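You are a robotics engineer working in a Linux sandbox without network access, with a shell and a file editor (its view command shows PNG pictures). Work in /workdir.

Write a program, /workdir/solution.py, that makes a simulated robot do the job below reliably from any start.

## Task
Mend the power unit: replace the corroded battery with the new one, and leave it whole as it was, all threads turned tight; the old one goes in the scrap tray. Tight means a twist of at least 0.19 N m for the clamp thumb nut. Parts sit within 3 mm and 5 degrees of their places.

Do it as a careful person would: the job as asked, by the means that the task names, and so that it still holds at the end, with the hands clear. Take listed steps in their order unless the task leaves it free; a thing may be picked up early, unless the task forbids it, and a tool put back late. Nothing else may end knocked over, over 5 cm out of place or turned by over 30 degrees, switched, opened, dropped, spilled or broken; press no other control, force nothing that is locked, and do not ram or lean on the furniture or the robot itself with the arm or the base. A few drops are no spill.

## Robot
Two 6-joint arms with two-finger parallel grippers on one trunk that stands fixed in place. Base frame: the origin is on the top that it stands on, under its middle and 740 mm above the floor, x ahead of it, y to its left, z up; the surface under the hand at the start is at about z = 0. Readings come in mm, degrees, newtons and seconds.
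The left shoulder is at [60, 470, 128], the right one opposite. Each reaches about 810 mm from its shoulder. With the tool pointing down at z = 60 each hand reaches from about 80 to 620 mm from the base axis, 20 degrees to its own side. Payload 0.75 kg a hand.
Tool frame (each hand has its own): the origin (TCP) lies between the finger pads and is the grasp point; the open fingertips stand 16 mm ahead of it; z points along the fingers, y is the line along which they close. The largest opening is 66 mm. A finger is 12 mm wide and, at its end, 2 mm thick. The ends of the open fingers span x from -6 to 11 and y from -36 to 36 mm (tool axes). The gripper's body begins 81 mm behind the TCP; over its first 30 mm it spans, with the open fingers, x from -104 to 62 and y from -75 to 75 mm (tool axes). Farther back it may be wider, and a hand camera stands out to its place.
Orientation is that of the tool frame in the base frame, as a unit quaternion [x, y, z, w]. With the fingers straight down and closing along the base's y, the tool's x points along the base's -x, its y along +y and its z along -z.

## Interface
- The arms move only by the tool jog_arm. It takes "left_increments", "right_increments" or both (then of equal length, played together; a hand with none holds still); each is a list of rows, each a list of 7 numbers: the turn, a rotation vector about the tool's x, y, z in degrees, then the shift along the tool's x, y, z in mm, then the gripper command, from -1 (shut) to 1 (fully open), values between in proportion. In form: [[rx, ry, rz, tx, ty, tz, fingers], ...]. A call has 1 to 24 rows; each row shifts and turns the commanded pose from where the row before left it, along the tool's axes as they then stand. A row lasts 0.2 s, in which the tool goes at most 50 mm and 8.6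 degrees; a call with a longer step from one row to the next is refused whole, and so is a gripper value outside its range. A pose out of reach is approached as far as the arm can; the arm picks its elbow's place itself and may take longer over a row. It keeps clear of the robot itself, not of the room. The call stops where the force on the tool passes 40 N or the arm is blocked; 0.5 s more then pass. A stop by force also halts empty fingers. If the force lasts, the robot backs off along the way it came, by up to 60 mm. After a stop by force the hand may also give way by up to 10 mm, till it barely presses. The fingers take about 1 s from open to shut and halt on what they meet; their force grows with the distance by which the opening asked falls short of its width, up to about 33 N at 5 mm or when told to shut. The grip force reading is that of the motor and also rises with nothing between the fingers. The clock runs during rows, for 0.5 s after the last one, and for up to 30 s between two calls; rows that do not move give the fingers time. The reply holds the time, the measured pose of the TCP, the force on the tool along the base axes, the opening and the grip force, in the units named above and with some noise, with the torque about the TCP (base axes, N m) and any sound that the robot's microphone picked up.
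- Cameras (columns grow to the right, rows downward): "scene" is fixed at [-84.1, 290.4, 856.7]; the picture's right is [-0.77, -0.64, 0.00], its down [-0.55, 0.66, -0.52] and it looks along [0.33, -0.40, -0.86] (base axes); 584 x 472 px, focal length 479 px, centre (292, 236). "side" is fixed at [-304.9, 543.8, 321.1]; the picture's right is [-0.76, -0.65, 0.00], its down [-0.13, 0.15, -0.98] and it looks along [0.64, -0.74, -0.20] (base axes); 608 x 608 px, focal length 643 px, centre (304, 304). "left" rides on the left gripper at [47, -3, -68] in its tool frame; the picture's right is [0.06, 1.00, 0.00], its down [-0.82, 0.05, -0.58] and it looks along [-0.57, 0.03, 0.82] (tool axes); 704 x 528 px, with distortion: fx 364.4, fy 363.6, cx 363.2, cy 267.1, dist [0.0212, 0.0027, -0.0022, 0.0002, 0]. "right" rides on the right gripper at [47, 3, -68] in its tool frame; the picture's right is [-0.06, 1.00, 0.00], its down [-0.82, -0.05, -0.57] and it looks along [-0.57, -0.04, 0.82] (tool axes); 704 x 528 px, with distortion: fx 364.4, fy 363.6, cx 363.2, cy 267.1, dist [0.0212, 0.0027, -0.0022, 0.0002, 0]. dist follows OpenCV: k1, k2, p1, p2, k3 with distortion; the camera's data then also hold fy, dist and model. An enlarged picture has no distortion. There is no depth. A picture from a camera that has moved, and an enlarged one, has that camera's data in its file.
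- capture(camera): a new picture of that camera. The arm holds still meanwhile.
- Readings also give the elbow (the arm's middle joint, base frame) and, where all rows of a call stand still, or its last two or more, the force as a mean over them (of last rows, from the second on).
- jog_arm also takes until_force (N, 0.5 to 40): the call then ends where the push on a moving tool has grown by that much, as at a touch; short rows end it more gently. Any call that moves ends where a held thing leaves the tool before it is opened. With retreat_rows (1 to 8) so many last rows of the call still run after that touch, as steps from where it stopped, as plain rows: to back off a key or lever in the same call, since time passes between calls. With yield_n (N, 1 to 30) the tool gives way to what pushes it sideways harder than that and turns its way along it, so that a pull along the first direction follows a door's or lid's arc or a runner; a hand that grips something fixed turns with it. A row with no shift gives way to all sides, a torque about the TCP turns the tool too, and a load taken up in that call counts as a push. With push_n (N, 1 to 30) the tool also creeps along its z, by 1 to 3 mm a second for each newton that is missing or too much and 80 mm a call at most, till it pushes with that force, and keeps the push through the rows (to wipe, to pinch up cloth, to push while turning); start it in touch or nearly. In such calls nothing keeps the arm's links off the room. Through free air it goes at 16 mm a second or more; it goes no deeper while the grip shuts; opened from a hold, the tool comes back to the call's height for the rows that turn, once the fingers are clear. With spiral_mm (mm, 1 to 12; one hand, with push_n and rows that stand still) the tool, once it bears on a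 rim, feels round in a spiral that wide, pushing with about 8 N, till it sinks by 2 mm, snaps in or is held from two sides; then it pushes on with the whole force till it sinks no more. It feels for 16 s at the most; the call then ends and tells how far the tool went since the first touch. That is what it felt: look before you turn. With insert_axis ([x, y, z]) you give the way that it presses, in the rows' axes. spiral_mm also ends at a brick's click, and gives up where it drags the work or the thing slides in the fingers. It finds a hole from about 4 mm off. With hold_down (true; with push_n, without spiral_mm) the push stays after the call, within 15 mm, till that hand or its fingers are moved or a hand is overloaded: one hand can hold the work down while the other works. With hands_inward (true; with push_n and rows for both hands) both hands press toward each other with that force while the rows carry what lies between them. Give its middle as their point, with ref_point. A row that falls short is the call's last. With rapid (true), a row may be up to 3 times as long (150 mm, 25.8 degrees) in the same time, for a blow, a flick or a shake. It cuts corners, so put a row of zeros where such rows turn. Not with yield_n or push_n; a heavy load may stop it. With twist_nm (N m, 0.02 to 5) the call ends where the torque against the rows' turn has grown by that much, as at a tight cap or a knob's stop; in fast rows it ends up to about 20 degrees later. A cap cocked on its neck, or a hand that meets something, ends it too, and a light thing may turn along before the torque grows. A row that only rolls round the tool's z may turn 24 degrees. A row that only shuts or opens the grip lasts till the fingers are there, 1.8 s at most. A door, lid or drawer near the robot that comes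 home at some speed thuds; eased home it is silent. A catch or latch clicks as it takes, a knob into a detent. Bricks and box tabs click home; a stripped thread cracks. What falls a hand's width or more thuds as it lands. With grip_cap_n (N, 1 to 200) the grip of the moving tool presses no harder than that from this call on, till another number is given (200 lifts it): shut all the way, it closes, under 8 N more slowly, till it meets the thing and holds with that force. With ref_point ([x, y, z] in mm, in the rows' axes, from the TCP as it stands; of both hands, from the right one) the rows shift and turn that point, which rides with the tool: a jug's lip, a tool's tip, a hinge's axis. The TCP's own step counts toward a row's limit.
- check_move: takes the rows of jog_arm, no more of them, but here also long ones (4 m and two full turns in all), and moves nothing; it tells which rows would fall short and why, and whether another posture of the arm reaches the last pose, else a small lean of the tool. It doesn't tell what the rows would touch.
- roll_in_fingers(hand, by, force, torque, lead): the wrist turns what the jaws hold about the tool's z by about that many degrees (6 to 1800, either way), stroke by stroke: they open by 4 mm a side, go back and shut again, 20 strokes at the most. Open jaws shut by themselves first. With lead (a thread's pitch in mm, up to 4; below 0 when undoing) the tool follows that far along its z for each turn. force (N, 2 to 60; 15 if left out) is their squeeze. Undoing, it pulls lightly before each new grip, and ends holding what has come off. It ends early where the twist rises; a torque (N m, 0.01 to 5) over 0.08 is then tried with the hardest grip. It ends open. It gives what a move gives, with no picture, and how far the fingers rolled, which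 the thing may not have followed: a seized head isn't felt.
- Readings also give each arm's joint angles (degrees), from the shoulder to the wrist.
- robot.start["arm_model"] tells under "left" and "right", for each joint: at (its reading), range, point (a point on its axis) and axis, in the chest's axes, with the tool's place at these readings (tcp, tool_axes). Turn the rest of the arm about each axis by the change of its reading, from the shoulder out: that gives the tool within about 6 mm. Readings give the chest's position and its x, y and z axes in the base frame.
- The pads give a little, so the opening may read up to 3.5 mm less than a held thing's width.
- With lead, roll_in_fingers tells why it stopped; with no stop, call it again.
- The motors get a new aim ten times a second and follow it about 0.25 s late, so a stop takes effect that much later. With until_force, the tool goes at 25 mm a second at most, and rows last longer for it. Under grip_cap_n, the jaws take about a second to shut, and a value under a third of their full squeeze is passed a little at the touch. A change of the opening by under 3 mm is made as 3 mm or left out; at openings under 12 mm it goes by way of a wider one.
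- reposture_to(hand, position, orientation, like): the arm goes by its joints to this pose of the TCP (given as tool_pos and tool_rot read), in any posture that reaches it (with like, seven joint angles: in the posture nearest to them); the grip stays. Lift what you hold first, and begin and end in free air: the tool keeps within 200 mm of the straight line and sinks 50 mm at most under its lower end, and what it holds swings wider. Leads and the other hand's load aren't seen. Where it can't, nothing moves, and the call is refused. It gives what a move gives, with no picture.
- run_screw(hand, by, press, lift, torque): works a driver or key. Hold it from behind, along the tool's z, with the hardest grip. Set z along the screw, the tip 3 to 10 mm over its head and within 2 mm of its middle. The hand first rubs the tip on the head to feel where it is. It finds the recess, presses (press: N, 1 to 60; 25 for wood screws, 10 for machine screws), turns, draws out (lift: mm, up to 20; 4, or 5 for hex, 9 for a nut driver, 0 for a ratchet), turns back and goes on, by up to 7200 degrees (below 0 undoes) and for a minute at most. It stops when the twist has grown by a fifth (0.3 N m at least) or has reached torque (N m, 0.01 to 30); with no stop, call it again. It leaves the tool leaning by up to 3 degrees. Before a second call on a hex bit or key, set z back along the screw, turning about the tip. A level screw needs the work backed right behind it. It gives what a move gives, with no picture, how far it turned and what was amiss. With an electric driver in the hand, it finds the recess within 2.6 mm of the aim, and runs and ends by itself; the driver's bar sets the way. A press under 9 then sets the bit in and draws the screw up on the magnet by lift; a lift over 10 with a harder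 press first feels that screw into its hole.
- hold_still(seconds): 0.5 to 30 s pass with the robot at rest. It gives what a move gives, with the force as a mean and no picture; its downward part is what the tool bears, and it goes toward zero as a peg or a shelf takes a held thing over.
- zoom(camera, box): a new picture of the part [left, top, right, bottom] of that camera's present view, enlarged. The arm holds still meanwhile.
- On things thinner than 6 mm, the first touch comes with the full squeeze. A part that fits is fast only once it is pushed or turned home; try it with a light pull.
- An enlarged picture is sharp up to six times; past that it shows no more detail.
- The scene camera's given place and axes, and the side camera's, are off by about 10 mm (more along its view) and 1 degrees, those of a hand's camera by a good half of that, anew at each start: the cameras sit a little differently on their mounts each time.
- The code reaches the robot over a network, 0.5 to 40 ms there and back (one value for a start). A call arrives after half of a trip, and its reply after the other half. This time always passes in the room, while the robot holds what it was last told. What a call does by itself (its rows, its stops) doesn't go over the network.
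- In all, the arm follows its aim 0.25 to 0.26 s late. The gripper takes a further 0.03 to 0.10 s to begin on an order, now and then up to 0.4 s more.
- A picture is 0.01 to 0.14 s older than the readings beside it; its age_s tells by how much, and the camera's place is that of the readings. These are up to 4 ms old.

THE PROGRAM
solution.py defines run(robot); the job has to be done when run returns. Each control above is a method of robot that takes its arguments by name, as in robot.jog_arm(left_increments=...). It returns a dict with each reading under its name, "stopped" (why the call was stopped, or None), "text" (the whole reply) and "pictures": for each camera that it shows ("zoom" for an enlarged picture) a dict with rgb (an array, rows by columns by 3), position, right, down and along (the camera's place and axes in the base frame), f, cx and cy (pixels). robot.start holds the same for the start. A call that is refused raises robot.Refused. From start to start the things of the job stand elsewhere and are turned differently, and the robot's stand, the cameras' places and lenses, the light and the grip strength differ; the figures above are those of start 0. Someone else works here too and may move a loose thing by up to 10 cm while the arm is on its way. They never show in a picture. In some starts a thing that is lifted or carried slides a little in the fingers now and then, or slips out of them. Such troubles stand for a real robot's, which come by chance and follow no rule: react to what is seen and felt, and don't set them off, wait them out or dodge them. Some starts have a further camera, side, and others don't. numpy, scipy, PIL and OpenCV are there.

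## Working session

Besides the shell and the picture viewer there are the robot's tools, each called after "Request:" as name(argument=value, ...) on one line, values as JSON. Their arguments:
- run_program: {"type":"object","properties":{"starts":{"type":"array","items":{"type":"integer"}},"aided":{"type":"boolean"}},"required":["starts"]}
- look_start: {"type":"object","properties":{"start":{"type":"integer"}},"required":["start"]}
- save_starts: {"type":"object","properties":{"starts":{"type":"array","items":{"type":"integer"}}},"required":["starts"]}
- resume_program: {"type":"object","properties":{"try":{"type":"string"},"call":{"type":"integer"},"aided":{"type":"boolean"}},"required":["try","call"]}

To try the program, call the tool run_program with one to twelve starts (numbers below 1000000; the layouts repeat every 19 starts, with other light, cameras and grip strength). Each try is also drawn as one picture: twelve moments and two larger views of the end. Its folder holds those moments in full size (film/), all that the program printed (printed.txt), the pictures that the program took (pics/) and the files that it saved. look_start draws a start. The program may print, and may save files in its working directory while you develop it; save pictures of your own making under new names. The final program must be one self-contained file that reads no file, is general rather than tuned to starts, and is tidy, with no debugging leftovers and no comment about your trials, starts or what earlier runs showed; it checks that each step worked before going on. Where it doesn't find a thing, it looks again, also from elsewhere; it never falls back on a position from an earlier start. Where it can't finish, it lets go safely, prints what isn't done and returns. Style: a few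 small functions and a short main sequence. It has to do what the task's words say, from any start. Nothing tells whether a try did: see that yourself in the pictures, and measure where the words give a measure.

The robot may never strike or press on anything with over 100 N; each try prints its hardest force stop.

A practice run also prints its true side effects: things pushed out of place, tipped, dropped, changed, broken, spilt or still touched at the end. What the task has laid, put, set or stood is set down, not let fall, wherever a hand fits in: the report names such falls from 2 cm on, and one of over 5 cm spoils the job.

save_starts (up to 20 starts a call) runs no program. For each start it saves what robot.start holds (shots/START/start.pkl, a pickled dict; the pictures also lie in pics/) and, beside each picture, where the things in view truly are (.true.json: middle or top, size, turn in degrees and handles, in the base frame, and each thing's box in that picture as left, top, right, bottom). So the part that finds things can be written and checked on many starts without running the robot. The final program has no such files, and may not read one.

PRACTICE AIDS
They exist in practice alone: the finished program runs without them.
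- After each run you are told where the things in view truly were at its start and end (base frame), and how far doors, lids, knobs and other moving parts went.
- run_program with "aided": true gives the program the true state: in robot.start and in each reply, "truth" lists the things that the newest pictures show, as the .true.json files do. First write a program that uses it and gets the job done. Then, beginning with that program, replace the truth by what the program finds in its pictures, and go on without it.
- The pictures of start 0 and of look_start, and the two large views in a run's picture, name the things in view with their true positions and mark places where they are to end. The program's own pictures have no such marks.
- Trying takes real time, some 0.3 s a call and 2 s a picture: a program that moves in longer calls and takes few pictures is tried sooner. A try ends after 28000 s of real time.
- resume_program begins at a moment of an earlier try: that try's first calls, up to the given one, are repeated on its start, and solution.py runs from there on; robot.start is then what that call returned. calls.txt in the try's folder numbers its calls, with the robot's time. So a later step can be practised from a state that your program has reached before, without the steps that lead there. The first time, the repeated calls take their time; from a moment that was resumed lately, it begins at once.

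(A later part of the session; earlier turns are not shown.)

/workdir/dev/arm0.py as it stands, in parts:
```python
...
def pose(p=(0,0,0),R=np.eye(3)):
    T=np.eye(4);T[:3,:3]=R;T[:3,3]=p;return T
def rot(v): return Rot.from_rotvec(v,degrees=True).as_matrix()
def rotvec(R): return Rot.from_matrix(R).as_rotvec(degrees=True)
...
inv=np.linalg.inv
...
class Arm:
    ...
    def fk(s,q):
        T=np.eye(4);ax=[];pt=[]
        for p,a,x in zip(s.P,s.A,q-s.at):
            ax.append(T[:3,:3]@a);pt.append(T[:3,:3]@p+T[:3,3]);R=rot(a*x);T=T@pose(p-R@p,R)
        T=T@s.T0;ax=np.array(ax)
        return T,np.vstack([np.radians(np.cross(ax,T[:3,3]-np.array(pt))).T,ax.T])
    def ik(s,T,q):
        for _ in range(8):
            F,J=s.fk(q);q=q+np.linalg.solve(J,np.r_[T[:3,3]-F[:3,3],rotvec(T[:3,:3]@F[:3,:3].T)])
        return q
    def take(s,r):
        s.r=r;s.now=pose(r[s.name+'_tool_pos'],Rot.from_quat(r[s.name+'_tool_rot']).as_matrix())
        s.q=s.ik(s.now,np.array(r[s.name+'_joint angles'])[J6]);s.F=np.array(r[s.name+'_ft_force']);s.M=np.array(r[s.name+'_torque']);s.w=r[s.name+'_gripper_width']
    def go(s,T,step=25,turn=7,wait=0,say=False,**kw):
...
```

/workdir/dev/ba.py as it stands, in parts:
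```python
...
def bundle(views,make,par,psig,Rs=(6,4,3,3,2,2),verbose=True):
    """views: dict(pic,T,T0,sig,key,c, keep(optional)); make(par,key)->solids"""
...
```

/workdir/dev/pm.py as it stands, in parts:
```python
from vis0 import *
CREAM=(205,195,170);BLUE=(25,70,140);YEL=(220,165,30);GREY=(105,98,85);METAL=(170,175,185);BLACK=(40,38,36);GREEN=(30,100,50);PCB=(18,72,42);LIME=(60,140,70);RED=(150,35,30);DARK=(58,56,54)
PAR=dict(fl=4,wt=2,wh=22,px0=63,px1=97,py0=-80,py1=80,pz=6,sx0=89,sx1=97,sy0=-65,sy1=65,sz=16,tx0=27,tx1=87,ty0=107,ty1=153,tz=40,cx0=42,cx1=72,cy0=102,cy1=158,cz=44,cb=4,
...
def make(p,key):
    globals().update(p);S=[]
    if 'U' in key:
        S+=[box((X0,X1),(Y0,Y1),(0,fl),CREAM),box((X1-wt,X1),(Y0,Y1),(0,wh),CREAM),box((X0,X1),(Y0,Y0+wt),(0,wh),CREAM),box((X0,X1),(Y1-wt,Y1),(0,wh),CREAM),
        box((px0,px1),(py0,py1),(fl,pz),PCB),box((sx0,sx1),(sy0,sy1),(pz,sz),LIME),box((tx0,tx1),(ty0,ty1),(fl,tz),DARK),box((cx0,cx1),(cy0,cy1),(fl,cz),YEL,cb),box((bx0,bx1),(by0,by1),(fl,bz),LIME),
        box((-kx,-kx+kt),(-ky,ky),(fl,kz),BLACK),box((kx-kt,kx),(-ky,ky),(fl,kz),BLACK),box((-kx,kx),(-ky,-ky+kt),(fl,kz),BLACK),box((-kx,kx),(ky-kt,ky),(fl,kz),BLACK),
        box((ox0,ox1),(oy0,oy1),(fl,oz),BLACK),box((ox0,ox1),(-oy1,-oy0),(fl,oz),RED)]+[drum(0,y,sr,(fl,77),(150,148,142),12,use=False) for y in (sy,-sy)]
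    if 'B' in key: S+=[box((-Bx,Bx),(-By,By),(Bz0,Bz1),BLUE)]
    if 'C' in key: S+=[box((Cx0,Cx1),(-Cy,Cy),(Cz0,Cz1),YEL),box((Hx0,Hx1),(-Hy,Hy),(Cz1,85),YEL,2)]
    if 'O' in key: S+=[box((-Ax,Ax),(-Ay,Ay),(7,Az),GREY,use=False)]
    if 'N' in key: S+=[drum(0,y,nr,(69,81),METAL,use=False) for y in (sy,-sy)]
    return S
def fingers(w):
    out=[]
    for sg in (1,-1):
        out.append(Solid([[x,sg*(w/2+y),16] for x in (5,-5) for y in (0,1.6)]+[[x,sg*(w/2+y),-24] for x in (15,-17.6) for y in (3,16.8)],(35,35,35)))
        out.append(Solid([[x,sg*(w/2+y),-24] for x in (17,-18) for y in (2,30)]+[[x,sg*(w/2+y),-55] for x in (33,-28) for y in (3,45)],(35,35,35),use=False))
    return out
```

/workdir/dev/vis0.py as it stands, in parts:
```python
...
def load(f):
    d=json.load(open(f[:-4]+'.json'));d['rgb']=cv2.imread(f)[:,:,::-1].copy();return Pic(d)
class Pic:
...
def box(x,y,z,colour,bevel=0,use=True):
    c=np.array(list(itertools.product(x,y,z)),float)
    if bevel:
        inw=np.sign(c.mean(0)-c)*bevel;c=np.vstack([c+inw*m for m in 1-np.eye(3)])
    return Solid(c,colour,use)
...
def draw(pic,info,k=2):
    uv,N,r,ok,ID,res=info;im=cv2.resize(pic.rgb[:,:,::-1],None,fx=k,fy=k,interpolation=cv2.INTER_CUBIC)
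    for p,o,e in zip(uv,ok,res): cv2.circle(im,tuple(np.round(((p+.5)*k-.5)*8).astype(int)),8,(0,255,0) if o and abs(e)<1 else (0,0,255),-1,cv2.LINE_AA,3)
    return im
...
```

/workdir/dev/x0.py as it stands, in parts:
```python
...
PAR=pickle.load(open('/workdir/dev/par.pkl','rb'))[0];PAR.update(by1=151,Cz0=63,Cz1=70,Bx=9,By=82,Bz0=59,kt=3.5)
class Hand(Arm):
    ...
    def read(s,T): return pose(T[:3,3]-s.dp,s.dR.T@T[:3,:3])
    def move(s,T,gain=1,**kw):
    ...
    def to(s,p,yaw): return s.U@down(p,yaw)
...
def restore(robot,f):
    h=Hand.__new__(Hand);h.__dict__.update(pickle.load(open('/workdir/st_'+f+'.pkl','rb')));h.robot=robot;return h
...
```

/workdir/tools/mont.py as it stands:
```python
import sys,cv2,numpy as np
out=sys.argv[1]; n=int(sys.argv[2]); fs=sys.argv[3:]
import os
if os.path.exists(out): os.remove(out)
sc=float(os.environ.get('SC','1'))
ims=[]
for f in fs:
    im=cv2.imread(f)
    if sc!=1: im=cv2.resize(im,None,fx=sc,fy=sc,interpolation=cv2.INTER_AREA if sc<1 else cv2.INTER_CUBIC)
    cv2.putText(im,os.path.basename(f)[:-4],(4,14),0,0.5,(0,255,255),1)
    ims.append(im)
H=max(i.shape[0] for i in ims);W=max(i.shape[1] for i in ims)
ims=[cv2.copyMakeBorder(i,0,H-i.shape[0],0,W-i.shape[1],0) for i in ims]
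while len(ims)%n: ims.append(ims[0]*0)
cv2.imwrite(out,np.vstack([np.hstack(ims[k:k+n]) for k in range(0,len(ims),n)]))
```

```bash
cd /workdir; grep -v "^left\|^chest\|^right_elbow\|^right_joint\|^look U " runs/012_start0/printed.txt | cut -c1-300 | head -120; R=runs/012_start0; ls $R/pics | grep png | tr '\n' ' '
```

```text
time: 481.5
right_tool_pos: [217.2, -25.9, 94.4]
right_tool_rot: [0.997, 0.045, -0.055, 0.017]
right_ft_force: [-1.3, -2.9, -0.4]
right_mean force: [-0.98, -2.66, -1.04]
right_torque: [0.15, -0.02, 0.02]
right_gripper_width: 55.9
right_grasp_force: 0.1
fingers rolled: -600.0
strokes: 5
   truth clamp thumb nut [ 0. 68. 80.] -171.0 0
   truth clamp thumb nut [ -85. -129.    6.] -142.0 0
time: 549.1
right_tool_pos: [217.1, -25.8, 94.1]
right_tool_rot: [-0.516, 0.855, 0.014, -0.059]
right_ft_force: [0.6, 4.1, 1.2]
right_mean force: [1.0, 2.57, 0.69]
right_torque: [-0.14, 0.0, 0.0]
right_gripper_width: 57.0
right_grasp_force: 0.1
fingers rolled: -600.0
strokes: 5
   truth clamp thumb nut [ 0. 67. 81.] 41.0 0
   truth clamp thumb nut [ -85. -129.    6.] -142.0 0
[68.26 28.36 75.42  5.43 80.74  4.9 ]
yaw 66.83796657276653
look UBO 0.66 at [  0.04  70.62 126.54] jump [0.9  1.65 0.06] [-0.54  0.42 -0.59] dp [-3.36 12.42 -2.26] [ 0.34 -5.15  4.1 ]
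settle 3 [-0.16  0.32 -1.06] [-0.08  0.12  0.21]
look UBO 0.52 at [-0.58 67.98 91.56] jump [-0.42 -0.34 -0.38] [-0.09  0.07  0.64] dp [-3.78 12.08 -2.64] [ 0.29 -5.07  4.74]
t 557.6 now [217.2 -24.4  95. ] err [ -0.32  -1.02 -13.95] F [-0.6 -2.2 -0.4] M [ 0.13 -0.06 -0.01] w 23.7 33.1 None []
['time: 559.1', 'right_tool_pos: [215.4, -24.8, 95.3]', 'right_tool_rot: [0.954, -0.296, -0.044, 0.019]', 'right_ft_force: [-2.4, -1.7, -0.2]', 'right_torque: [0.01, 0.04, -0.05]', 'right_gripper_width: 23.7', 'right_grasp_force: 32.9', "right joints allow a turn about the tool's z of: [250.0, -90.0
t 559.8 now [215.5 -25.1  95.4] err [ -0.5   -1.45 -17.58] F [-1.5 -1.3 -2.6] M [ 0.18  0.   -0.04] w 23.7 33.2 None []
t 560.6 now [216.6 -24.7  98.9] err [  0.67  -0.81 -14.17] F [-1.  -0.2 -3.1] M [ 0.15 -0.02 -0.04] w 23.7 32.9 None []
t 561.3 now [216.8 -24.  102.4] err [  0.51  -0.69 -14.25] F [-0.3  0.7 -2.6] M [ 0.12 -0.04 -0.02] w 23.7 32.8 None []
   truth clamp thumb nut [ 1. 69. 89.] 99.0 1
   truth clamp thumb nut [ -85. -129.    6.] -142.0 0
   truth clamp thumb nut [ -18. -139.   28.] -50.0 3
   truth clamp thumb nut [ -85. -129.    6.] -142.0 0
stopped in row 13 (right hand): the force on the tool changed by as much as was asked; the commanded pose now lies on the row's line, as far along as the tool got [ -19.28 -138.52   16.46]
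t 572.5 now [ 196.4 -230.6   19.3] err [-1.1  0.   0.2] F [-1.  -1.7 -0.6] M [ 0.12 -0.07 -0.03] w 40.0 0.1 None []
   truth clamp thumb nut [ -20. -140.    6.] -50.0 0
   truth clamp thumb nut [ -85. -129.    6.] -142.0 0
t 579.1 now [215.3 -92.9 152.9] err [-0.05 -2.23  0.3 ] F [-1.7 -2.6 -0.5] M [ 0.04 -0.06 -0.01] w 33.7 0.0 None []
look UBO 0.76 at [  1.14  -3.76 151.09] jump [ 2.62 -2.94  0.83] [ 0.54 -0.07 -0.35] dp [-1.16  9.14 -1.81] [ 0.81 -5.16  4.37]
settle 2 [ 0.04  0.24 -0.21] [0.06 0.11 0.23]
look UBO 0.62 at [ -0.62   0.09 109.89] jump [-0.66 -0.15  0.1 ] [-0.08  0.05  0.58] dp [-1.82  8.99 -1.71] [ 0.76 -5.11  4.95]
settle 4 [ 0.68 -0.21 -0.61] [0.02 0.17 0.01]
look UBO 0.59 at [ 0.29 -0.64 79.28] jump [-0.39 -0.43  1.89] [-0.54  0.7   0.23] dp [-2.21  8.56  0.18] [ 0.27 -4.38  5.2 ]
SAVED b0 584.3
t 585.9 now [216.2 -88.4  80.4] err [  0.49  -2.7  -12.78] F [ 0.8  1.8 -0.7] M [-0.12  0.05  0.  ] w 16.6 33.0 None []
   truth battery clamp bar [ 0.  0. 64.] -90.0 0
t 586.7 now [215.7 -89.3  82.5] err [ -0.16  -3.09 -13.98] F [ 0.2  0.5 -3.5] M [ 0.17 -0.05 -0.02] w 16.6 32.6 None []
   truth battery clamp bar [ 0. -1. 66.] -90.0 0
t 587.4 now [215.9 -88.6  86. ] err [  0.46  -1.41 -12.55] F [ 0.2 -0.6 -3.3] M [ 0.14 -0.07 -0.04] w 16.6 33.2 None []
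   truth battery clamp bar [ 0.  0. 70.] -90.0 1
t 588.2 now [215.8 -88.3  91.1] err [  0.19  -1.71 -10.97] F [ 0.   0.8 -3.9] M [ 0.15 -0.06 -0.01] w 16.6 33.0 None []
   truth battery clamp bar [ 0.  0. 75.] -90.0 1
t 588.9 now [215.8 -89.   96.1] err [  0.14  -2.48 -11.08] F [-0.5 -0.3 -2.7] M [ 0.18 -0.03 -0.04] w 16.6 33.3 None []
   truth battery clamp bar [ 0.  0. 80.] -90.0 1
t 589.7 now [215.9 -88.3 101.5] err [  0.54  -1.05 -10.67] F [ 0.5  0.7 -2.5] M [ 0.13 -0.09  0.  ] w 16.6 32.9 None []
   truth battery clamp bar [ 0.  1. 85.] -90.0 0
   truth battery clamp bar [-84.   4.  24.] -90.0 2
stopped in row 12 (right hand): the force on the tool changed by as much as was asked; the commanded pose now lies on the row's line, as far along as the tool got [-80.41   2.06  20.88]
t 597.5 now [134.6 -87.2  20.7] err [-0.2 -0.7  0. ] F [ 0.8  1.3 -0.2] M [ 0.13 -0.03 -0.02] w 33.7 0.0 None []
   truth battery clamp bar [-85.   4.   5.] -90.0 0
t 602.3 now [214.8 -88.6 175.3] err [-0.72 -0.67  5.59] F [-2.1 -4.6 -1.6] M [ 0.15 -0.01  0.  ] w 59.9 0.1 None []
look UO 0.78 at [ -1.12   2.15 173.35] jump [-0.71  2.19 -2.14] [ 0.44 -1.39 -1.16] dp [-2.92 10.75 -1.95] [ 0.6  -5.79  4.03]
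look UO 0.57 at [  2.66  -2.37 123.02] jump [ 2.09 -1.12  0.87] [-0.06  0.88  0.73] dp [-0.84  9.63 -1.08] [ 0.61 -4.91  4.75]
settle 1 [-0.04 -0.47 -0.28] [0.03 0.36 0.05]
look UO 0.67 at [-1.83 -0.59 89.37] jump [-1.79 -0.12 -0.36] [ 0.21 -0.61  0.27] dp [-2.63  9.51 -1.43] [ 0.8  -5.52  5.02]
settle 1 [-0.43 -0.19 -0.13] [-0.14 -0.33 -0.27]
SAVED o0 605.9
t 607.2 now [215.8 -89.1  54.7] err [0.92 0.78 0.52] F [-1.8 -3.3  3.8] M [ 0.47 -0.24  0.  ] w 42.5 33.3 None []
   truth corroded battery [-1.  0. 35.] -90.0 0
t 608.0 now [215.6 -89.6  55. ] err [ -0.77  -3.15 -15.77] F [ 0.2  5.  -8.4] M [ 0.41 -0.22  0.1 ] w 42.5 33.0 None []
   truth corroded battery [-1. -1. 35.] -90.0 0
t 608.8 now [215.6 -89.5  57.1] err [ -0.57  -2.52 -13.93] F [  1.4   4.2 -10.4] M [ 0.48 -0.12  0.11] w 42.5 33.3 None []
   truth corroded battery [-1. -1. 37.] -90.0 0
t 609.5 now [215.7 -89.4  59.6] err [ -0.46  -2.45 -13.51] F [ 1.6  4.5 -9. ] M [ 0.36 -0.06  0.04] w 42.5 33.3 None []
   truth corroded battery [-1. -1. 39.] -90.0 1
t 610.3 now [215.8 -89.5  61.4] err [ -0.28  -2.67 -14.22] F [  2.2   5.7 -11.5] M [ 0.48 -0.09  0.16] w 42.5 33.3 None []
   truth corroded battery [-1. -1. 41.] -90.0 1
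t 611.0 now [215.1 -91.4  65.6] err [ -0.96  -4.49 -11.83] F [ 0.   1.2 -9.1] M [ 0.17 -0.04  0.01] w 42.5 32.1 None []
   truth corroded battery [-1. -3. 45.] -90.0 1
   truth corroded battery [  41. -275.   53.] -89.0 2
stopped in row 12 (right hand): the force on the tool changed by as much as was asked; the commanded pose now lies on the row's line, as far along as the tool got [  34.47 -264.09   50.17]
t 620.6 now [ 249.9 -353.7   51.7] err [-0.2 -0.1  0.1] F [-0.6 -0.4 -1.2] M [ 0.02 -0.1  -0.04] w 59.6 0.0 None []
   truth corroded battery [  39. -275.   32.] -89.0 0
SAVED e0 654.8
163_right.png 166_scene.png 169_scene.png 173_right.png 177_right.png 179_right.png 184_scene.png 186_right.png 189_scene.png 192_scene.png 194_right.png 198_right.png 201_right.png 206_right.png 208_scene.png 209_right.png 210_zoom.png 212_scene.png 214_scene.png 216_scene.png 218_scene.png 220_scene.png 222_right.png 225_scene.png 228_scene.png 230_right.png 234_right.png 236_right.png 238_right.png 240_right.png 242_scene.png 243_right.png 244_zoom.png 246_scene.png 248_scene.png 250_scene.png 252_scene.png 254_scene.png 256_right.png 257_zoom.png 260_scene.png 263_scene.png 265_right.png 268_right.png 270_right.png 272_right.png 274_right.png 276_right.png 278_right.png 280_right.png 282_right.png 284_right.png 286_right.png 288_right.png 290_right.png 292_right.png 
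```

```bash
cd /workdir; R=runs/012_start0/pics; SC=0.6 python3 tools/mont.py /tmp/a.png 3 $R/206_right.png $R/222_right.png $R/230_right.png $R/234_right.png $R/240_right.png $R/256_right.png $R/265_right.png $R/268_right.png $R/270_right.png
```

```text
(no output)
```

View /tmp/a.png

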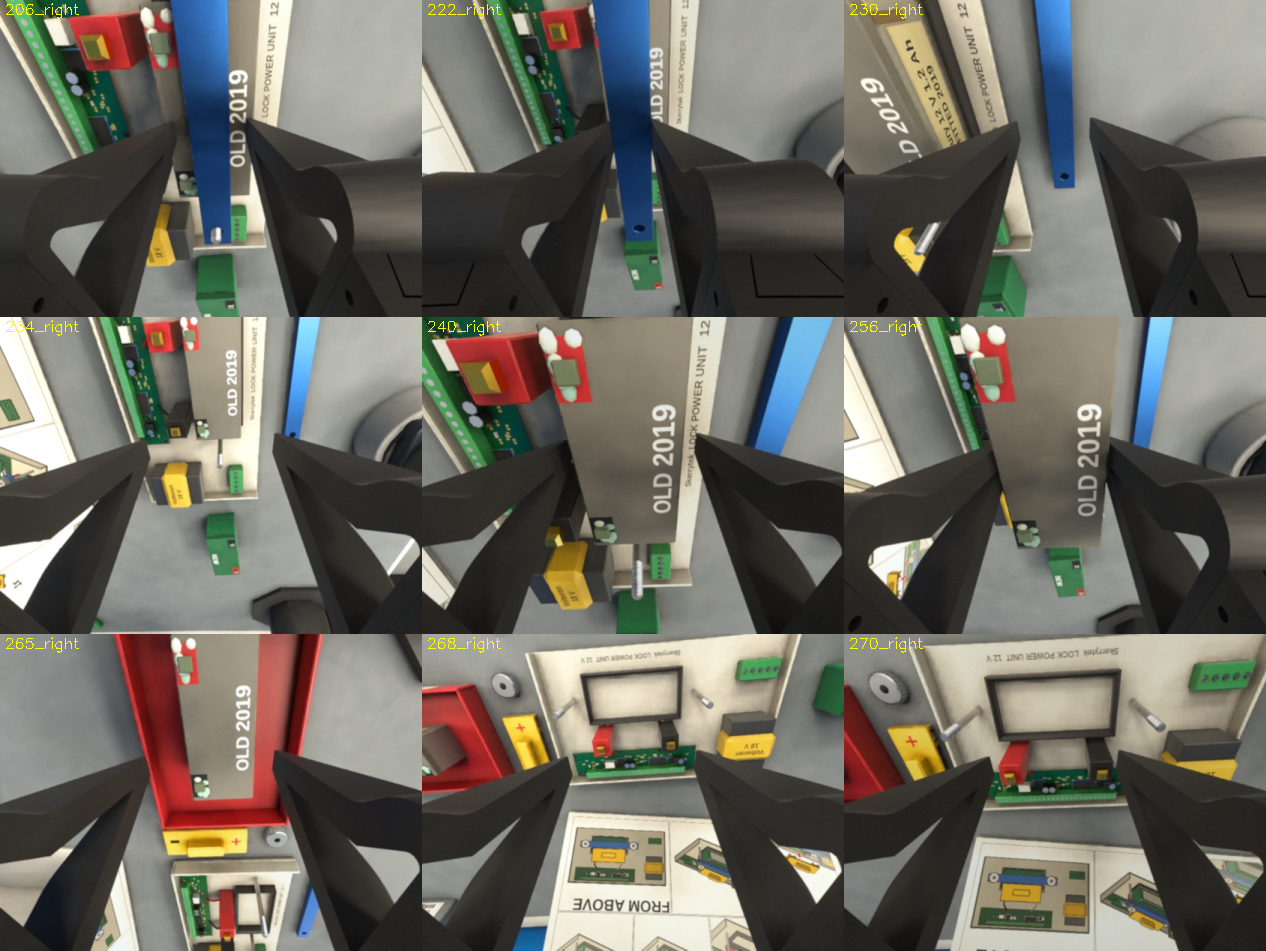

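```bash
cd /workdir; R=runs/012_start0/pics; SC=1 python3 tools/mont.py /tmp/a.png 2 $R/272_right.png $R/276_right.png $R/282_right.png $R/284_right.png
```

```text
(no output)
```

View /tmp/a.png

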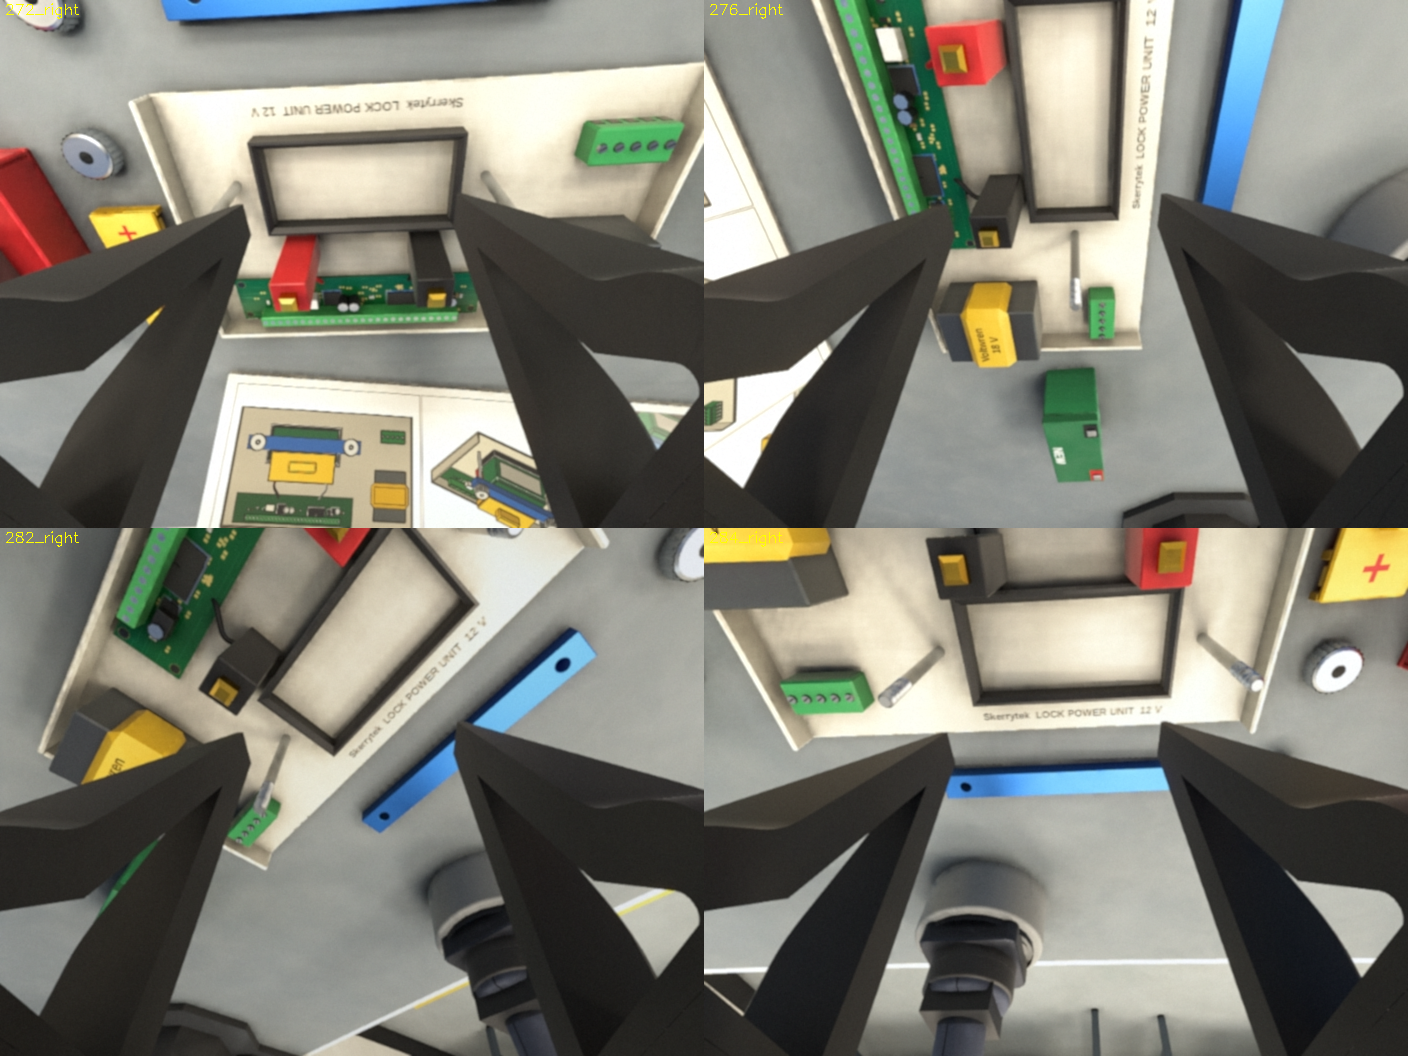

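```bash
cd /workdir/dev; cat > ba2.py <<'E'
import pickle,glob
from ba import *
import pm
from x0 import PAR
def mk(d):
    f,c,dist=d['K'];p=Pic(dict(rgb=d['rgb'],position=[0,0,0],right=[1,0,0],down=[0,1,0],along=[0,0,1],f=f[0],fy=f[1],cx=c[0]+.5,cy=c[1]+.5,dist=dist));return p
V=[]
for f in sorted(glob.glob('../runs/*/look*.pkl')):
    if '010_' in f: continue
    d=pickle.load(open(f,'rb'));V.append(dict(pic=mk(d),T=d['T'],sig=(5,5,5,3,3,3),key=d['key'],c=np.array([0,0,60.]),others=[(pm.fingers(d['w']),d['mount'])],d=d,f=f))
print(len(V))
psig={'*':3,'X0':0.05,'X1':0.05,'Y0':0.05,'Y1':0.05,'sy':0,'nr':0,'sr':0,'Ax':0,'Ay':0,'Az':0,'Bz1':.1}
par=bundle(V,pm.make,PAR,psig,Rs=(4,3,3,2,2))
pickle.dump((par,[dict(T=v['T'],f=v['f'],**{k:v['d'][k] for k in ('q','now','mount','key','w')}) for v in V]),open('par2.pkl','wb'))
for i in (-3,-5,-9,-11): cv2.imwrite(f'/tmp/v{-i}.png',draw(V[i]['pic'],V[i]['info'],1))
E
time python3 ba2.py; SC=1 python3 ../tools/mont.py /tmp/a.png 2 /tmp/v3.png /tmp/v5.png /tmp/v9.png /tmp/v11.png
```

```text
38
fl=6.30(0.19) wt=2.80(0.11) wh=22.84(0.20) px0=63.91(0.05) px1=98.37(0.16) py0=-84.65(0.06) py1=75.23(0.11) pz=9.80(0.28) sx0=91.82(0.12) sx1=100.04(0.11) sy0=-67.00(0.14) sy1=62.01(0.16) sz=22.26(0.25) tx0=27.26(0.05) tx1=88.51(0.10) ty0=104.74(0.09) ty1=149.91(0.17) tz=39.53(0.23) cx0=43.06(0.11) cx1=72.87(0.10) cy0=100.42(0.15) cy1=153.90(0.25) cz=45.31(0.25) cb=4.76(0.16) bx0=-25.96(0.06) bx1=-7.56(0.09) by0=112.24(0.11) by1=148.22(0.35) bz=19.88(0.38) kx=26.15(0.02) ky=53.15(0.04) kz=18.25(0.20) kt=3.77(0.04) ox0=25.02(0.11) ox1=47.08(0.05) oy0=25.69(0.07) oy1=45.14(0.05) oz=60.81(0.22) Cx0=10.33(0.08) Cx1=46.99(0.11) Cy=45.23(0.14) Cz0=56.20(0.82) Cz1=70.00(0.35) Hx0=20.81(3.00) Hx1=35.77(3.00) Hy=20.03(3.00) Bx=8.86(0.02) By=81.84(0.11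) Bz0=58.50(0.36) Bz1=68.97(0.10) X0=-47.00(0.03) X1=102.92(0.04) Y0=-100.02(0.04) Y1=160.04(0.05)
inl [0.79 0.79 0.8  0.79 0.79 0.63 0.42 0.73 0.86 0.86 0.86 0.87 0.79 0.78 0.73 0.68 0.65 0.67 0.7  0.82 0.77 0.76 0.85 0.74 0.72 0.85 0.77 0.73 0.74 0.75 0.78 0.82 0.73
 0.71 0.76 0.77 0.71 0.77]
real	0m12.589s
user	0m12.885s
sys	0m0.330s
```

View /tmp/a.png

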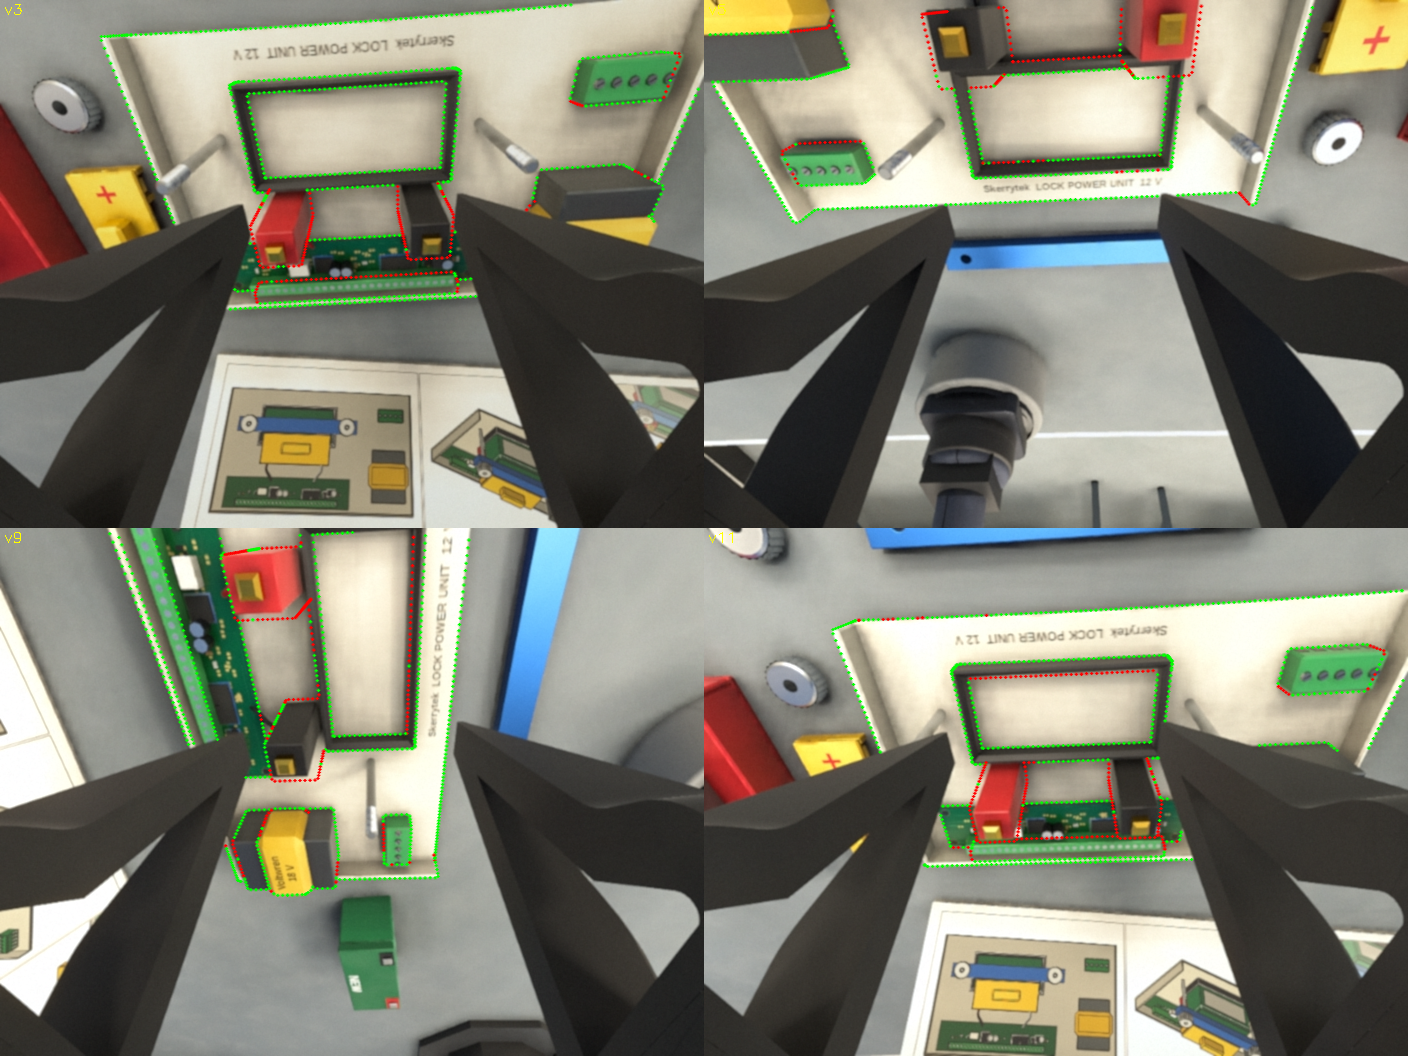

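```bash
cd /workdir/dev; python3 - <<'E'
import re
s=open('pm.py').read()
s=s.replace("box((ox0,ox1),(-oy1,-oy0),(fl,oz),RED)]","box((ox0,ox1),(-oy1,-oy0),(fl,oz),RED)]+[box((gx0,gx1),(y*gy0,y*gy1),(oz,gz),GOLD,1) for y in (1,-1)]").replace("DARK=(58,56,54)","DARK=(58,56,54);GOLD=(190,150,40)")
open('pm.py','w').write(s)
s=open('ba2.py').read()
s=s.replace("psig={","PAR.update(pickle.load(open('par2.pkl','rb'))[0]);PAR.update(ox0=29,ox1=47,oy0=26,oy1=44,oz=58,gx0=34,gx1=42,gy0=31,gy1=39,gz=65,fl=7,sx0=90,sx1=98,sz=20,bx1=-9,by1=151,bz=18)\npsig={").replace("Rs=(4,3,3,2,2)","Rs=(6,5,4,3,3,2,2,2)").replace("open('par2.pkl','wb')","open('par3.pkl','wb')")
open('ba2.py','w').write(s)
E
python3 ba2.py; SC=1 python3 ../tools/mont.py /tmp/a.png 2 /tmp/v3.png /tmp/v5.png /tmp/v9.png /tmp/v11.png
cat > kin.py <<'E'
import pickle
from arm0 import *
from scipy.optimize import least_squares
par,V=pickle.load(open('par3.pkl','rb'))
class R: start=pickle.load(open('../shots/0/start.pkl','rb'))
a=Arm(R,'right');U=pose([213,-80,0])
print(a.P,a.A,a.at,a.T0)
def se(x): return pose(x[:3],rot(x[3:]))
M0=V[0]['mount']
def res(x,mode):
    out=[]
    for v in V:
        dq=x[:6].copy()
        if mode>=1:
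            T,J=a.fk(v['q']);dq=dq+x[18:24]*J[2]/5
        X=a.fk(v['q']+dq)[0]@se(x[6:12]);Y=U@se(x[12:18])@inv(v['T'])@M0
        out.append(np.r_[X[:3,3]-Y[:3,3],rotvec(X[:3,:3]@Y[:3,:3].T)*2])
    return np.r_[np.ravel(out),x[:6]/5,x[6:12]/[3,3,3,1,1,1],x[12:18]/[.5,.5,.1,.01,.01,.3],x[18:]/3]
for mode in (0,1):
    s=least_squares(res,np.zeros(24),args=(mode,),loss='soft_l1');x=s.x;r=s.fun[:6*len(V)].reshape(-1,6)/[1,1,1,2,2,2]
    print(mode,'dq',x[:6],'mount',x[6:12],'U',x[12:18],x[18:]);print(np.sqrt((r**2).mean(0)))
for v,e in zip(V,r): print(v['f'][8:],v['key'],v['q'].round(0),e)
E
python3 kin.py
```

```text
38
fl=6.22(0.16) wt=2.82(0.11) wh=22.73(0.17) px0=63.88(0.05) px1=98.33(0.15) py0=-84.64(0.06) py1=75.07(0.10) pz=9.74(0.25) sx0=91.87(0.11) sx1=98.56(0.18) sy0=-67.12(0.18) sy1=62.12(0.18) sz=17.95(0.34) tx0=27.21(0.05) tx1=88.52(0.09) ty0=104.68(0.08) ty1=149.90(0.17) tz=39.40(0.21) cx0=43.00(0.11) cx1=72.92(0.10) cy0=100.30(0.15) cy1=153.94(0.25) cz=45.17(0.23) cb=4.81(0.16) bx0=-26.02(0.05) bx1=-7.62(0.09) by0=112.20(0.10) by1=148.00(0.35) bz=19.96(0.36) kx=26.16(0.02) ky=53.15(0.04) kz=18.11(0.18) kt=3.78(0.03) ox0=30.31(0.04) ox1=47.65(0.04) oy0=27.11(0.03) oy1=44.70(0.04) oz=58.36(0.18) Cx0=10.21(0.09) Cx1=47.04(0.13) Cy=45.64(0.22) Cz0=57.16(0.95) Cz1=68.97(0.48) Hx0=20.81(3.00) Hx1=35.77(3.00) Hy=20.03(3.00) Bx=8.85(0.02) By=81.84(0.10) Bz0=58.44(0.36) Bz1=68.94(0.10) X0=-47.01(0.03) X1=102.88(0.04) Y0=-100.01(0.04) Y1=160.07(0.05) gx0=35.95(0.08) gx1=43.09(0.07) gy0=32.02(0.06) gy1=40.00(0.05) gz=64.81(0.21)
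inl [0.75 0.73 0.74 0.73 0.75 0.5  0.29 0.77 0.87 0.88 0.89 0.89 0.81 0.8  0.77 0.74 0.74 0.69 0.67 0.77 0.77 0.73 0.81 0.77 0.74 0.87 0.8  0.75 0.81 0.76 0.83 0.84 0.73
 0.76 0.79 0.81 0.81 0.7 ]
[[  60.  -470.    80. ]
 [  60.  -470.   128. ]
 [  79.9 -455.2  432.9]
 [ 228.8 -344.1  506.7]
 [ 303.3 -288.5  543.6]
 [ 302.7 -288.8  438.9]] [[ 0.    0.    1.  ]
 [-0.6   0.8   0.  ]
 [-0.6   0.8   0.  ]
 [ 0.74  0.56  0.37]
 [-0.6   0.8   0.  ]
 [-0.01 -0.   -1.  ]] [ 36.72  -6.58  74.92   0.11 112.05  36.62] [[  -1.     -0.     -0.01  302.1 ]
 [  -0.      1.     -0.   -289.  ]
 [   0.01   -0.     -1.    343.9 ]
 [   0.      0.      0.      1.  ]]
0 dq [ 3.   -0.03  0.42 -4.2  -4.03 -2.18] mount [ 3.41  0.01 -1.52  0.42  1.04 -0.08] U [0.18 0.13 0.   0.   0.   1.67] [0. 0. 0. 0. 0. 0.]
[0.54 0.53 0.39 0.13 0.2  0.16]
1 dq [ 3.   -0.4   0.33 -4.11 -3.97 -2.13] mount [ 3.37  0.04 -0.92  0.41  1.06 -0.08] U [ 0.12 -0.02  0.    0.    0.    1.62] [ 0.   -0.2  -0.11 -1.97 -0.12  0.  ]
[0.5  0.52 0.36 0.13 0.2  0.17]
006_start0/look01.pkl UBCON [ 59.  -5.  90.  -0.  94. -30.] [ 0.68 -0.55 -0.53  0.22  0.25 -0.07]
007_start0/look01.pkl UBCON [ 60.  -5.  90.  -0.  94. -30.] [ 1.01 -0.51 -0.26  0.22  0.23 -0.06]
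007_start0/look02.pkl UBCON [ 59.  10.  91.   6.  82. -28.] [ 0.39 -0.43 -0.34  0.18  0.16  0.09]
007_start0/look03.pkl UBCON [ 61.  17.  89.   6.  77. -25.] [ 0.32 -0.04 -0.24  0.12  0.16 -0.02]
007_start0/look04.pkl UBCON [ 62.  19.  91.   6.  73. -26.] [0.18 0.3  0.03 0.13 0.07 0.22]
007_start0/look05.pkl UBON [ 62.  19.  92.   5.  73. -25.] [ 0.09  0.62 -0.15  0.1   0.01 -0.09]
007_start0/look06.pkl UBON [ 62.  19.  88.   5.  78. -25.] [ 0.08  0.57 -0.01 -0.02  0.1  -0.02]
008_start0/look01.pkl UBON [58.  3. 99.  5. 81. 62.] [-0.84  0.3   0.64  0.13  0.   -0.04]
008_start0/look02.pkl UBON [ 62.   3. 106.   4.  74. -24.] [-0.3  -0.12  0.02 -0.02  0.02  0.16]
008_start0/look03.pkl UBON [ 61.   5. 109.   6.  69. -26.] [ 0.05 -0.1   0.1   0.02 -0.02 -0.03]
008_start0/look04.pkl UBON [ 61.   6. 110.   5.  66. -26.] [-0.12  0.24 -0.77 -0.03 -0.04  0.11]
009_start0/look01.pkl UBON [ 61.   6. 110.   5.  67. -25.] [-0.1   0.01  0.07  0.09 -0.04 -0.01]
011_start0/look01.pkl UBO [ 61.   4. 106.   5.  74. -25.] [ 0.36 -0.27  0.28 -0.02  0.23 -0.18]
011_start0/look02.pkl UBO [ 61.   6. 110.   5.  68. -26.] [0.29 0.06 0.04 0.11 0.1  0.17]
011_start0/look03.pkl UBO [ 69.  26.  72.   5.  85. -17.] [ 0.49  1.48  0.19 -0.22 -0.01 -0.1 ]
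011_start0/look04.pkl UBO [ 68.  27.  76.   5.  80. -19.] [ 0.14 -0.14 -0.03 -0.06  0.04  0.11]
011_start0/look05.pkl UBO [ 69.  28.  77.   5.  78. -18.] [-0.32  0.   -0.04 -0.04 -0.02  0.02]
012_start0/look01.pkl UBO [ 69.  26.  72.   5.  84. -17.] [-0.91  0.48 -0.17 -0.22 -0.36  0.03]
012_start0/look02.pkl UBO [ 69.  27.  78.   5.  78. -19.] [-0.71 -0.18  0.26  0.24 -0.45 -0.08]
012_start0/look03.pkl UBO [ 65.  12.  89.   5.  82. -21.] [-1.3  -0.37 -0.26 -0.02 -0.48  0.02]
012_start0/look04.pkl UBO [ 66.  15.  93.   5.  75. -22.] [-1.04 -0.24 -0.17  0.07 -0.45  0.  ]
012_start0/look05.pkl UBO [ 66.  17.  96.   5.  69. -21.] [-0.9   0.26 -0.28  0.22 -0.37  0.01]
012_start0/look06.pkl UO [ 66.  12.  85.   4.  85. -20.] [ 0.13 -0.28  0.18 -0.07  0.11  0.09]
012_start0/look07.pkl UO [ 65.  14.  92.   5.  77. -22.] [ 0.5  -0.19 -0.61 -0.08  0.16  0.  ]
012_start0/look08.pkl UO [ 66.  16.  96.   5.  71. -21.] [-0.21 -0.06 -0.57 -0.02  0.17  0.15]
012_start0/look09.pkl U [65. 12. 79.  5. 92. 70.] [ 0.28  1.41  0.67 -0.18  0.06 -0.39]
012_start0/look10.pkl U [66. 15. 89.  4. 80. 69.] [ 0.06 -0.07 -0.86 -0.07  0.1  -0.14]
012_start0/look11.pkl U [69. 13. 94.  3. 77. 73.] [-0.01 -0.08  0.26 -0.06  0.06 -0.07]
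012_start0/look12.pkl U [66. 13. 91.  3. 79. 25.] [ 0.58 -0.09  0.65 -0.08  0.21  0.32]
012_start0/look13.pkl U [ 65.  13.  91.   4.  78. -22.] [ 0.3  -0.08  0.23  0.    0.03  0.23]
012_start0/look14.pkl U [ 68.  25.  74.   5.  84. -18.] [ 0.09  0.9   0.13 -0.24  0.01  0.14]
012_start0/look15.pkl U [ 61.   5. 102.   5.  77. -26.] [ 0.41 -1.63  0.25  0.06  0.18 -0.  ]
012_start0/look16.pkl U [ 65.  13.  92.   6.  78. -66.] [-0.01  0.19  0.19  0.07  0.03  0.11]
012_start0/look17.pkl U [  66.   14.   90.    5.   79. -111.] [-0.55 -0.26  0.28 -0.12 -0.41  0.32]
012_start0/look18.pkl U [ 66.  14.  90.   5.  81. -23.] [ 0.06 -0.23  0.27  0.07  0.06 -0.12]
012_start0/look19.pkl U [65. 14. 91.  6. 79. 69.] [ 0.21 -0.25  0.07 -0.02  0.12 -0.41]
012_start0/look20.pkl U [ 65.  14.  91.   4.  79. 115.] [ 0.35 -0.17  0.39 -0.1   0.14 -0.29]
012_start0/look21.pkl U [ 66.  14.  90.   3.  80. 160.] [-0.24  0.16 -0.11 -0.22 -0.05 -0.26]
```

View /tmp/a.png

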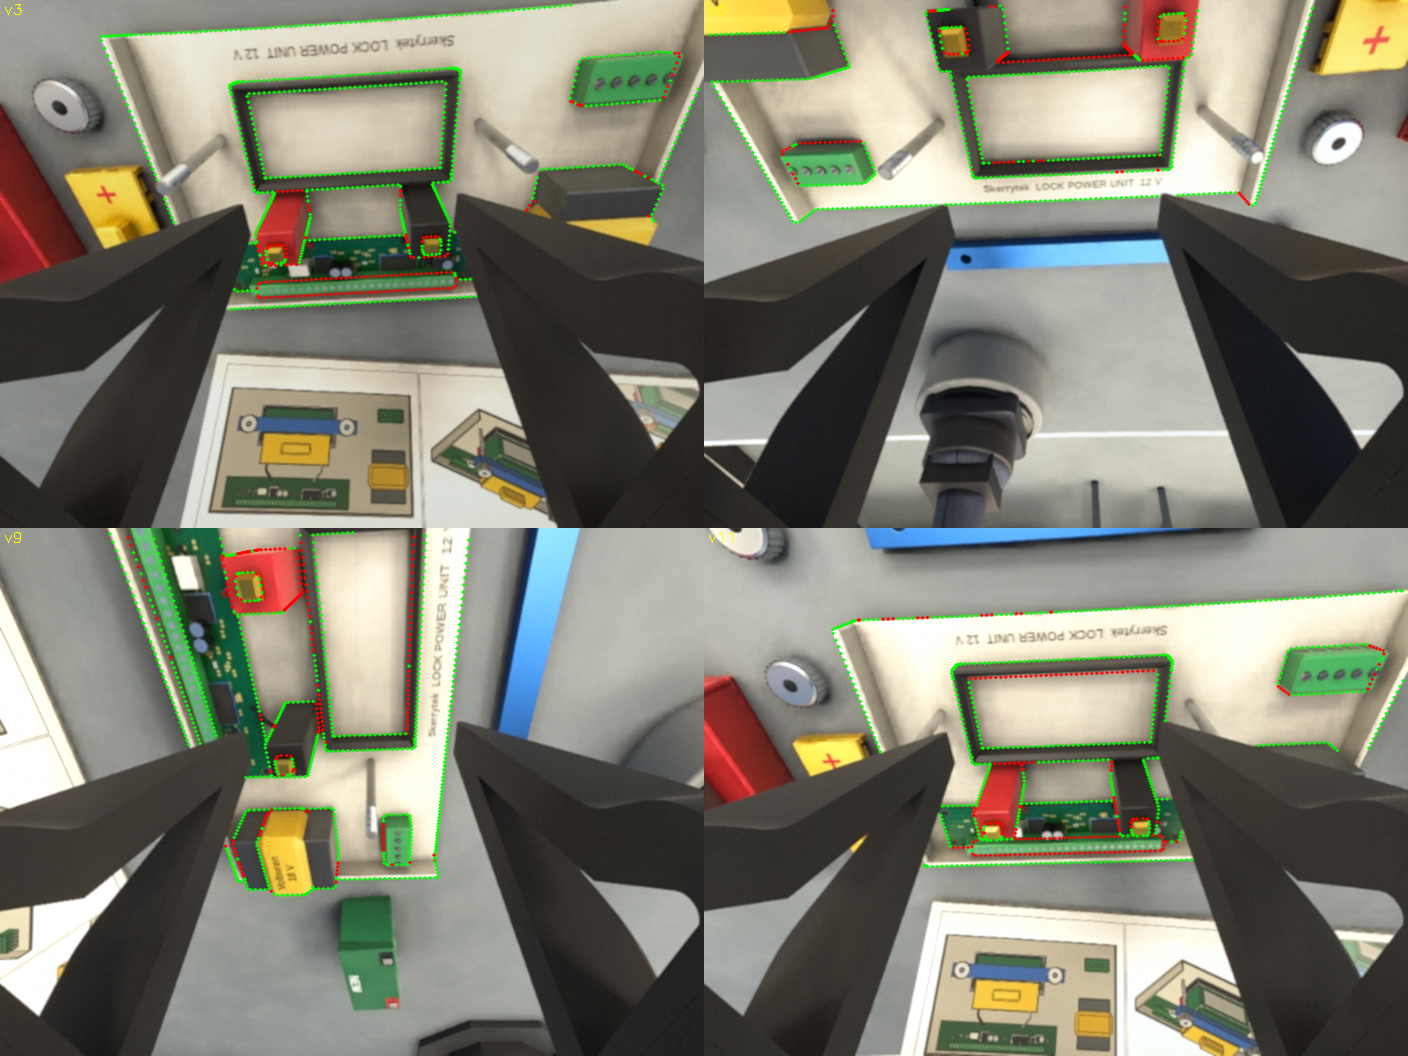

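```bash
cd /workdir; tail -2 runs/012_start0/calls.txt; cat > solution.py <<'E'
import sys,pickle; sys.path.insert(0,'/workdir/dev')
from x0 import *
def run(robot):
    a=restore(robot,'e0');a.n=0;a.take(robot.start)
    a.move(a.to([0,-68,130],90));qc=a.ik(a.cmd,a.q);rng=np.random.default_rng(0)
    print(repr(a.r['right_tool_pos']),repr(a.r['right_tool_rot']),a.r['right_joint angles'])
    def line(q,n,wait=0):
        T=a.fk(q)[0];d=np.linalg.norm(T[:3,3]-a.cmd[:3,3]);a.go(T,step=d/n+1e-6,wait=wait)
    for name,back,n,wait in [('fast',[1,-3,-1,1,1,1],1,0),('mid',[1,-3,-1,1,1,1],5,0),('slow',[1,-3,-1,1,1,1],20,0),('big',[2,-5,-3,2,2,2],3,0)]:
        for mode in ('same','vary'):
            E=[]
            for k in range(6):
                q=qc+(rng.normal(size=6)*.15 if mode=='vary' else 0)
                line(q+back,1);line(q,n,wait);e=a.q-q;p=a.now[:3,3]-a.fk(q)[0][:3,3];E.append(np.r_[e,p])
            E=np.array(E);print(name,mode,'mean',E.mean(0),'sd',E.std(0))
    q0=a.q.copy();a.take(robot.hold_still(seconds=3));print('creep',a.q-q0)
    for j in (0,1,2):
        line(qc+[1,-3,-1,1,1,1],1);line(qc,3);out=[];s=np.sign([-1,3,1][j])
        for k in range(1,16):
            q=qc.copy();q[j]+=s*.04*k;q0=a.q.copy();line(q,1);out.append(s*(a.q-q0)[j])
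        print('steps',j,np.array(out))
E
```

```text
265 651.5 s capture
266 654.8 s jog_arm
```

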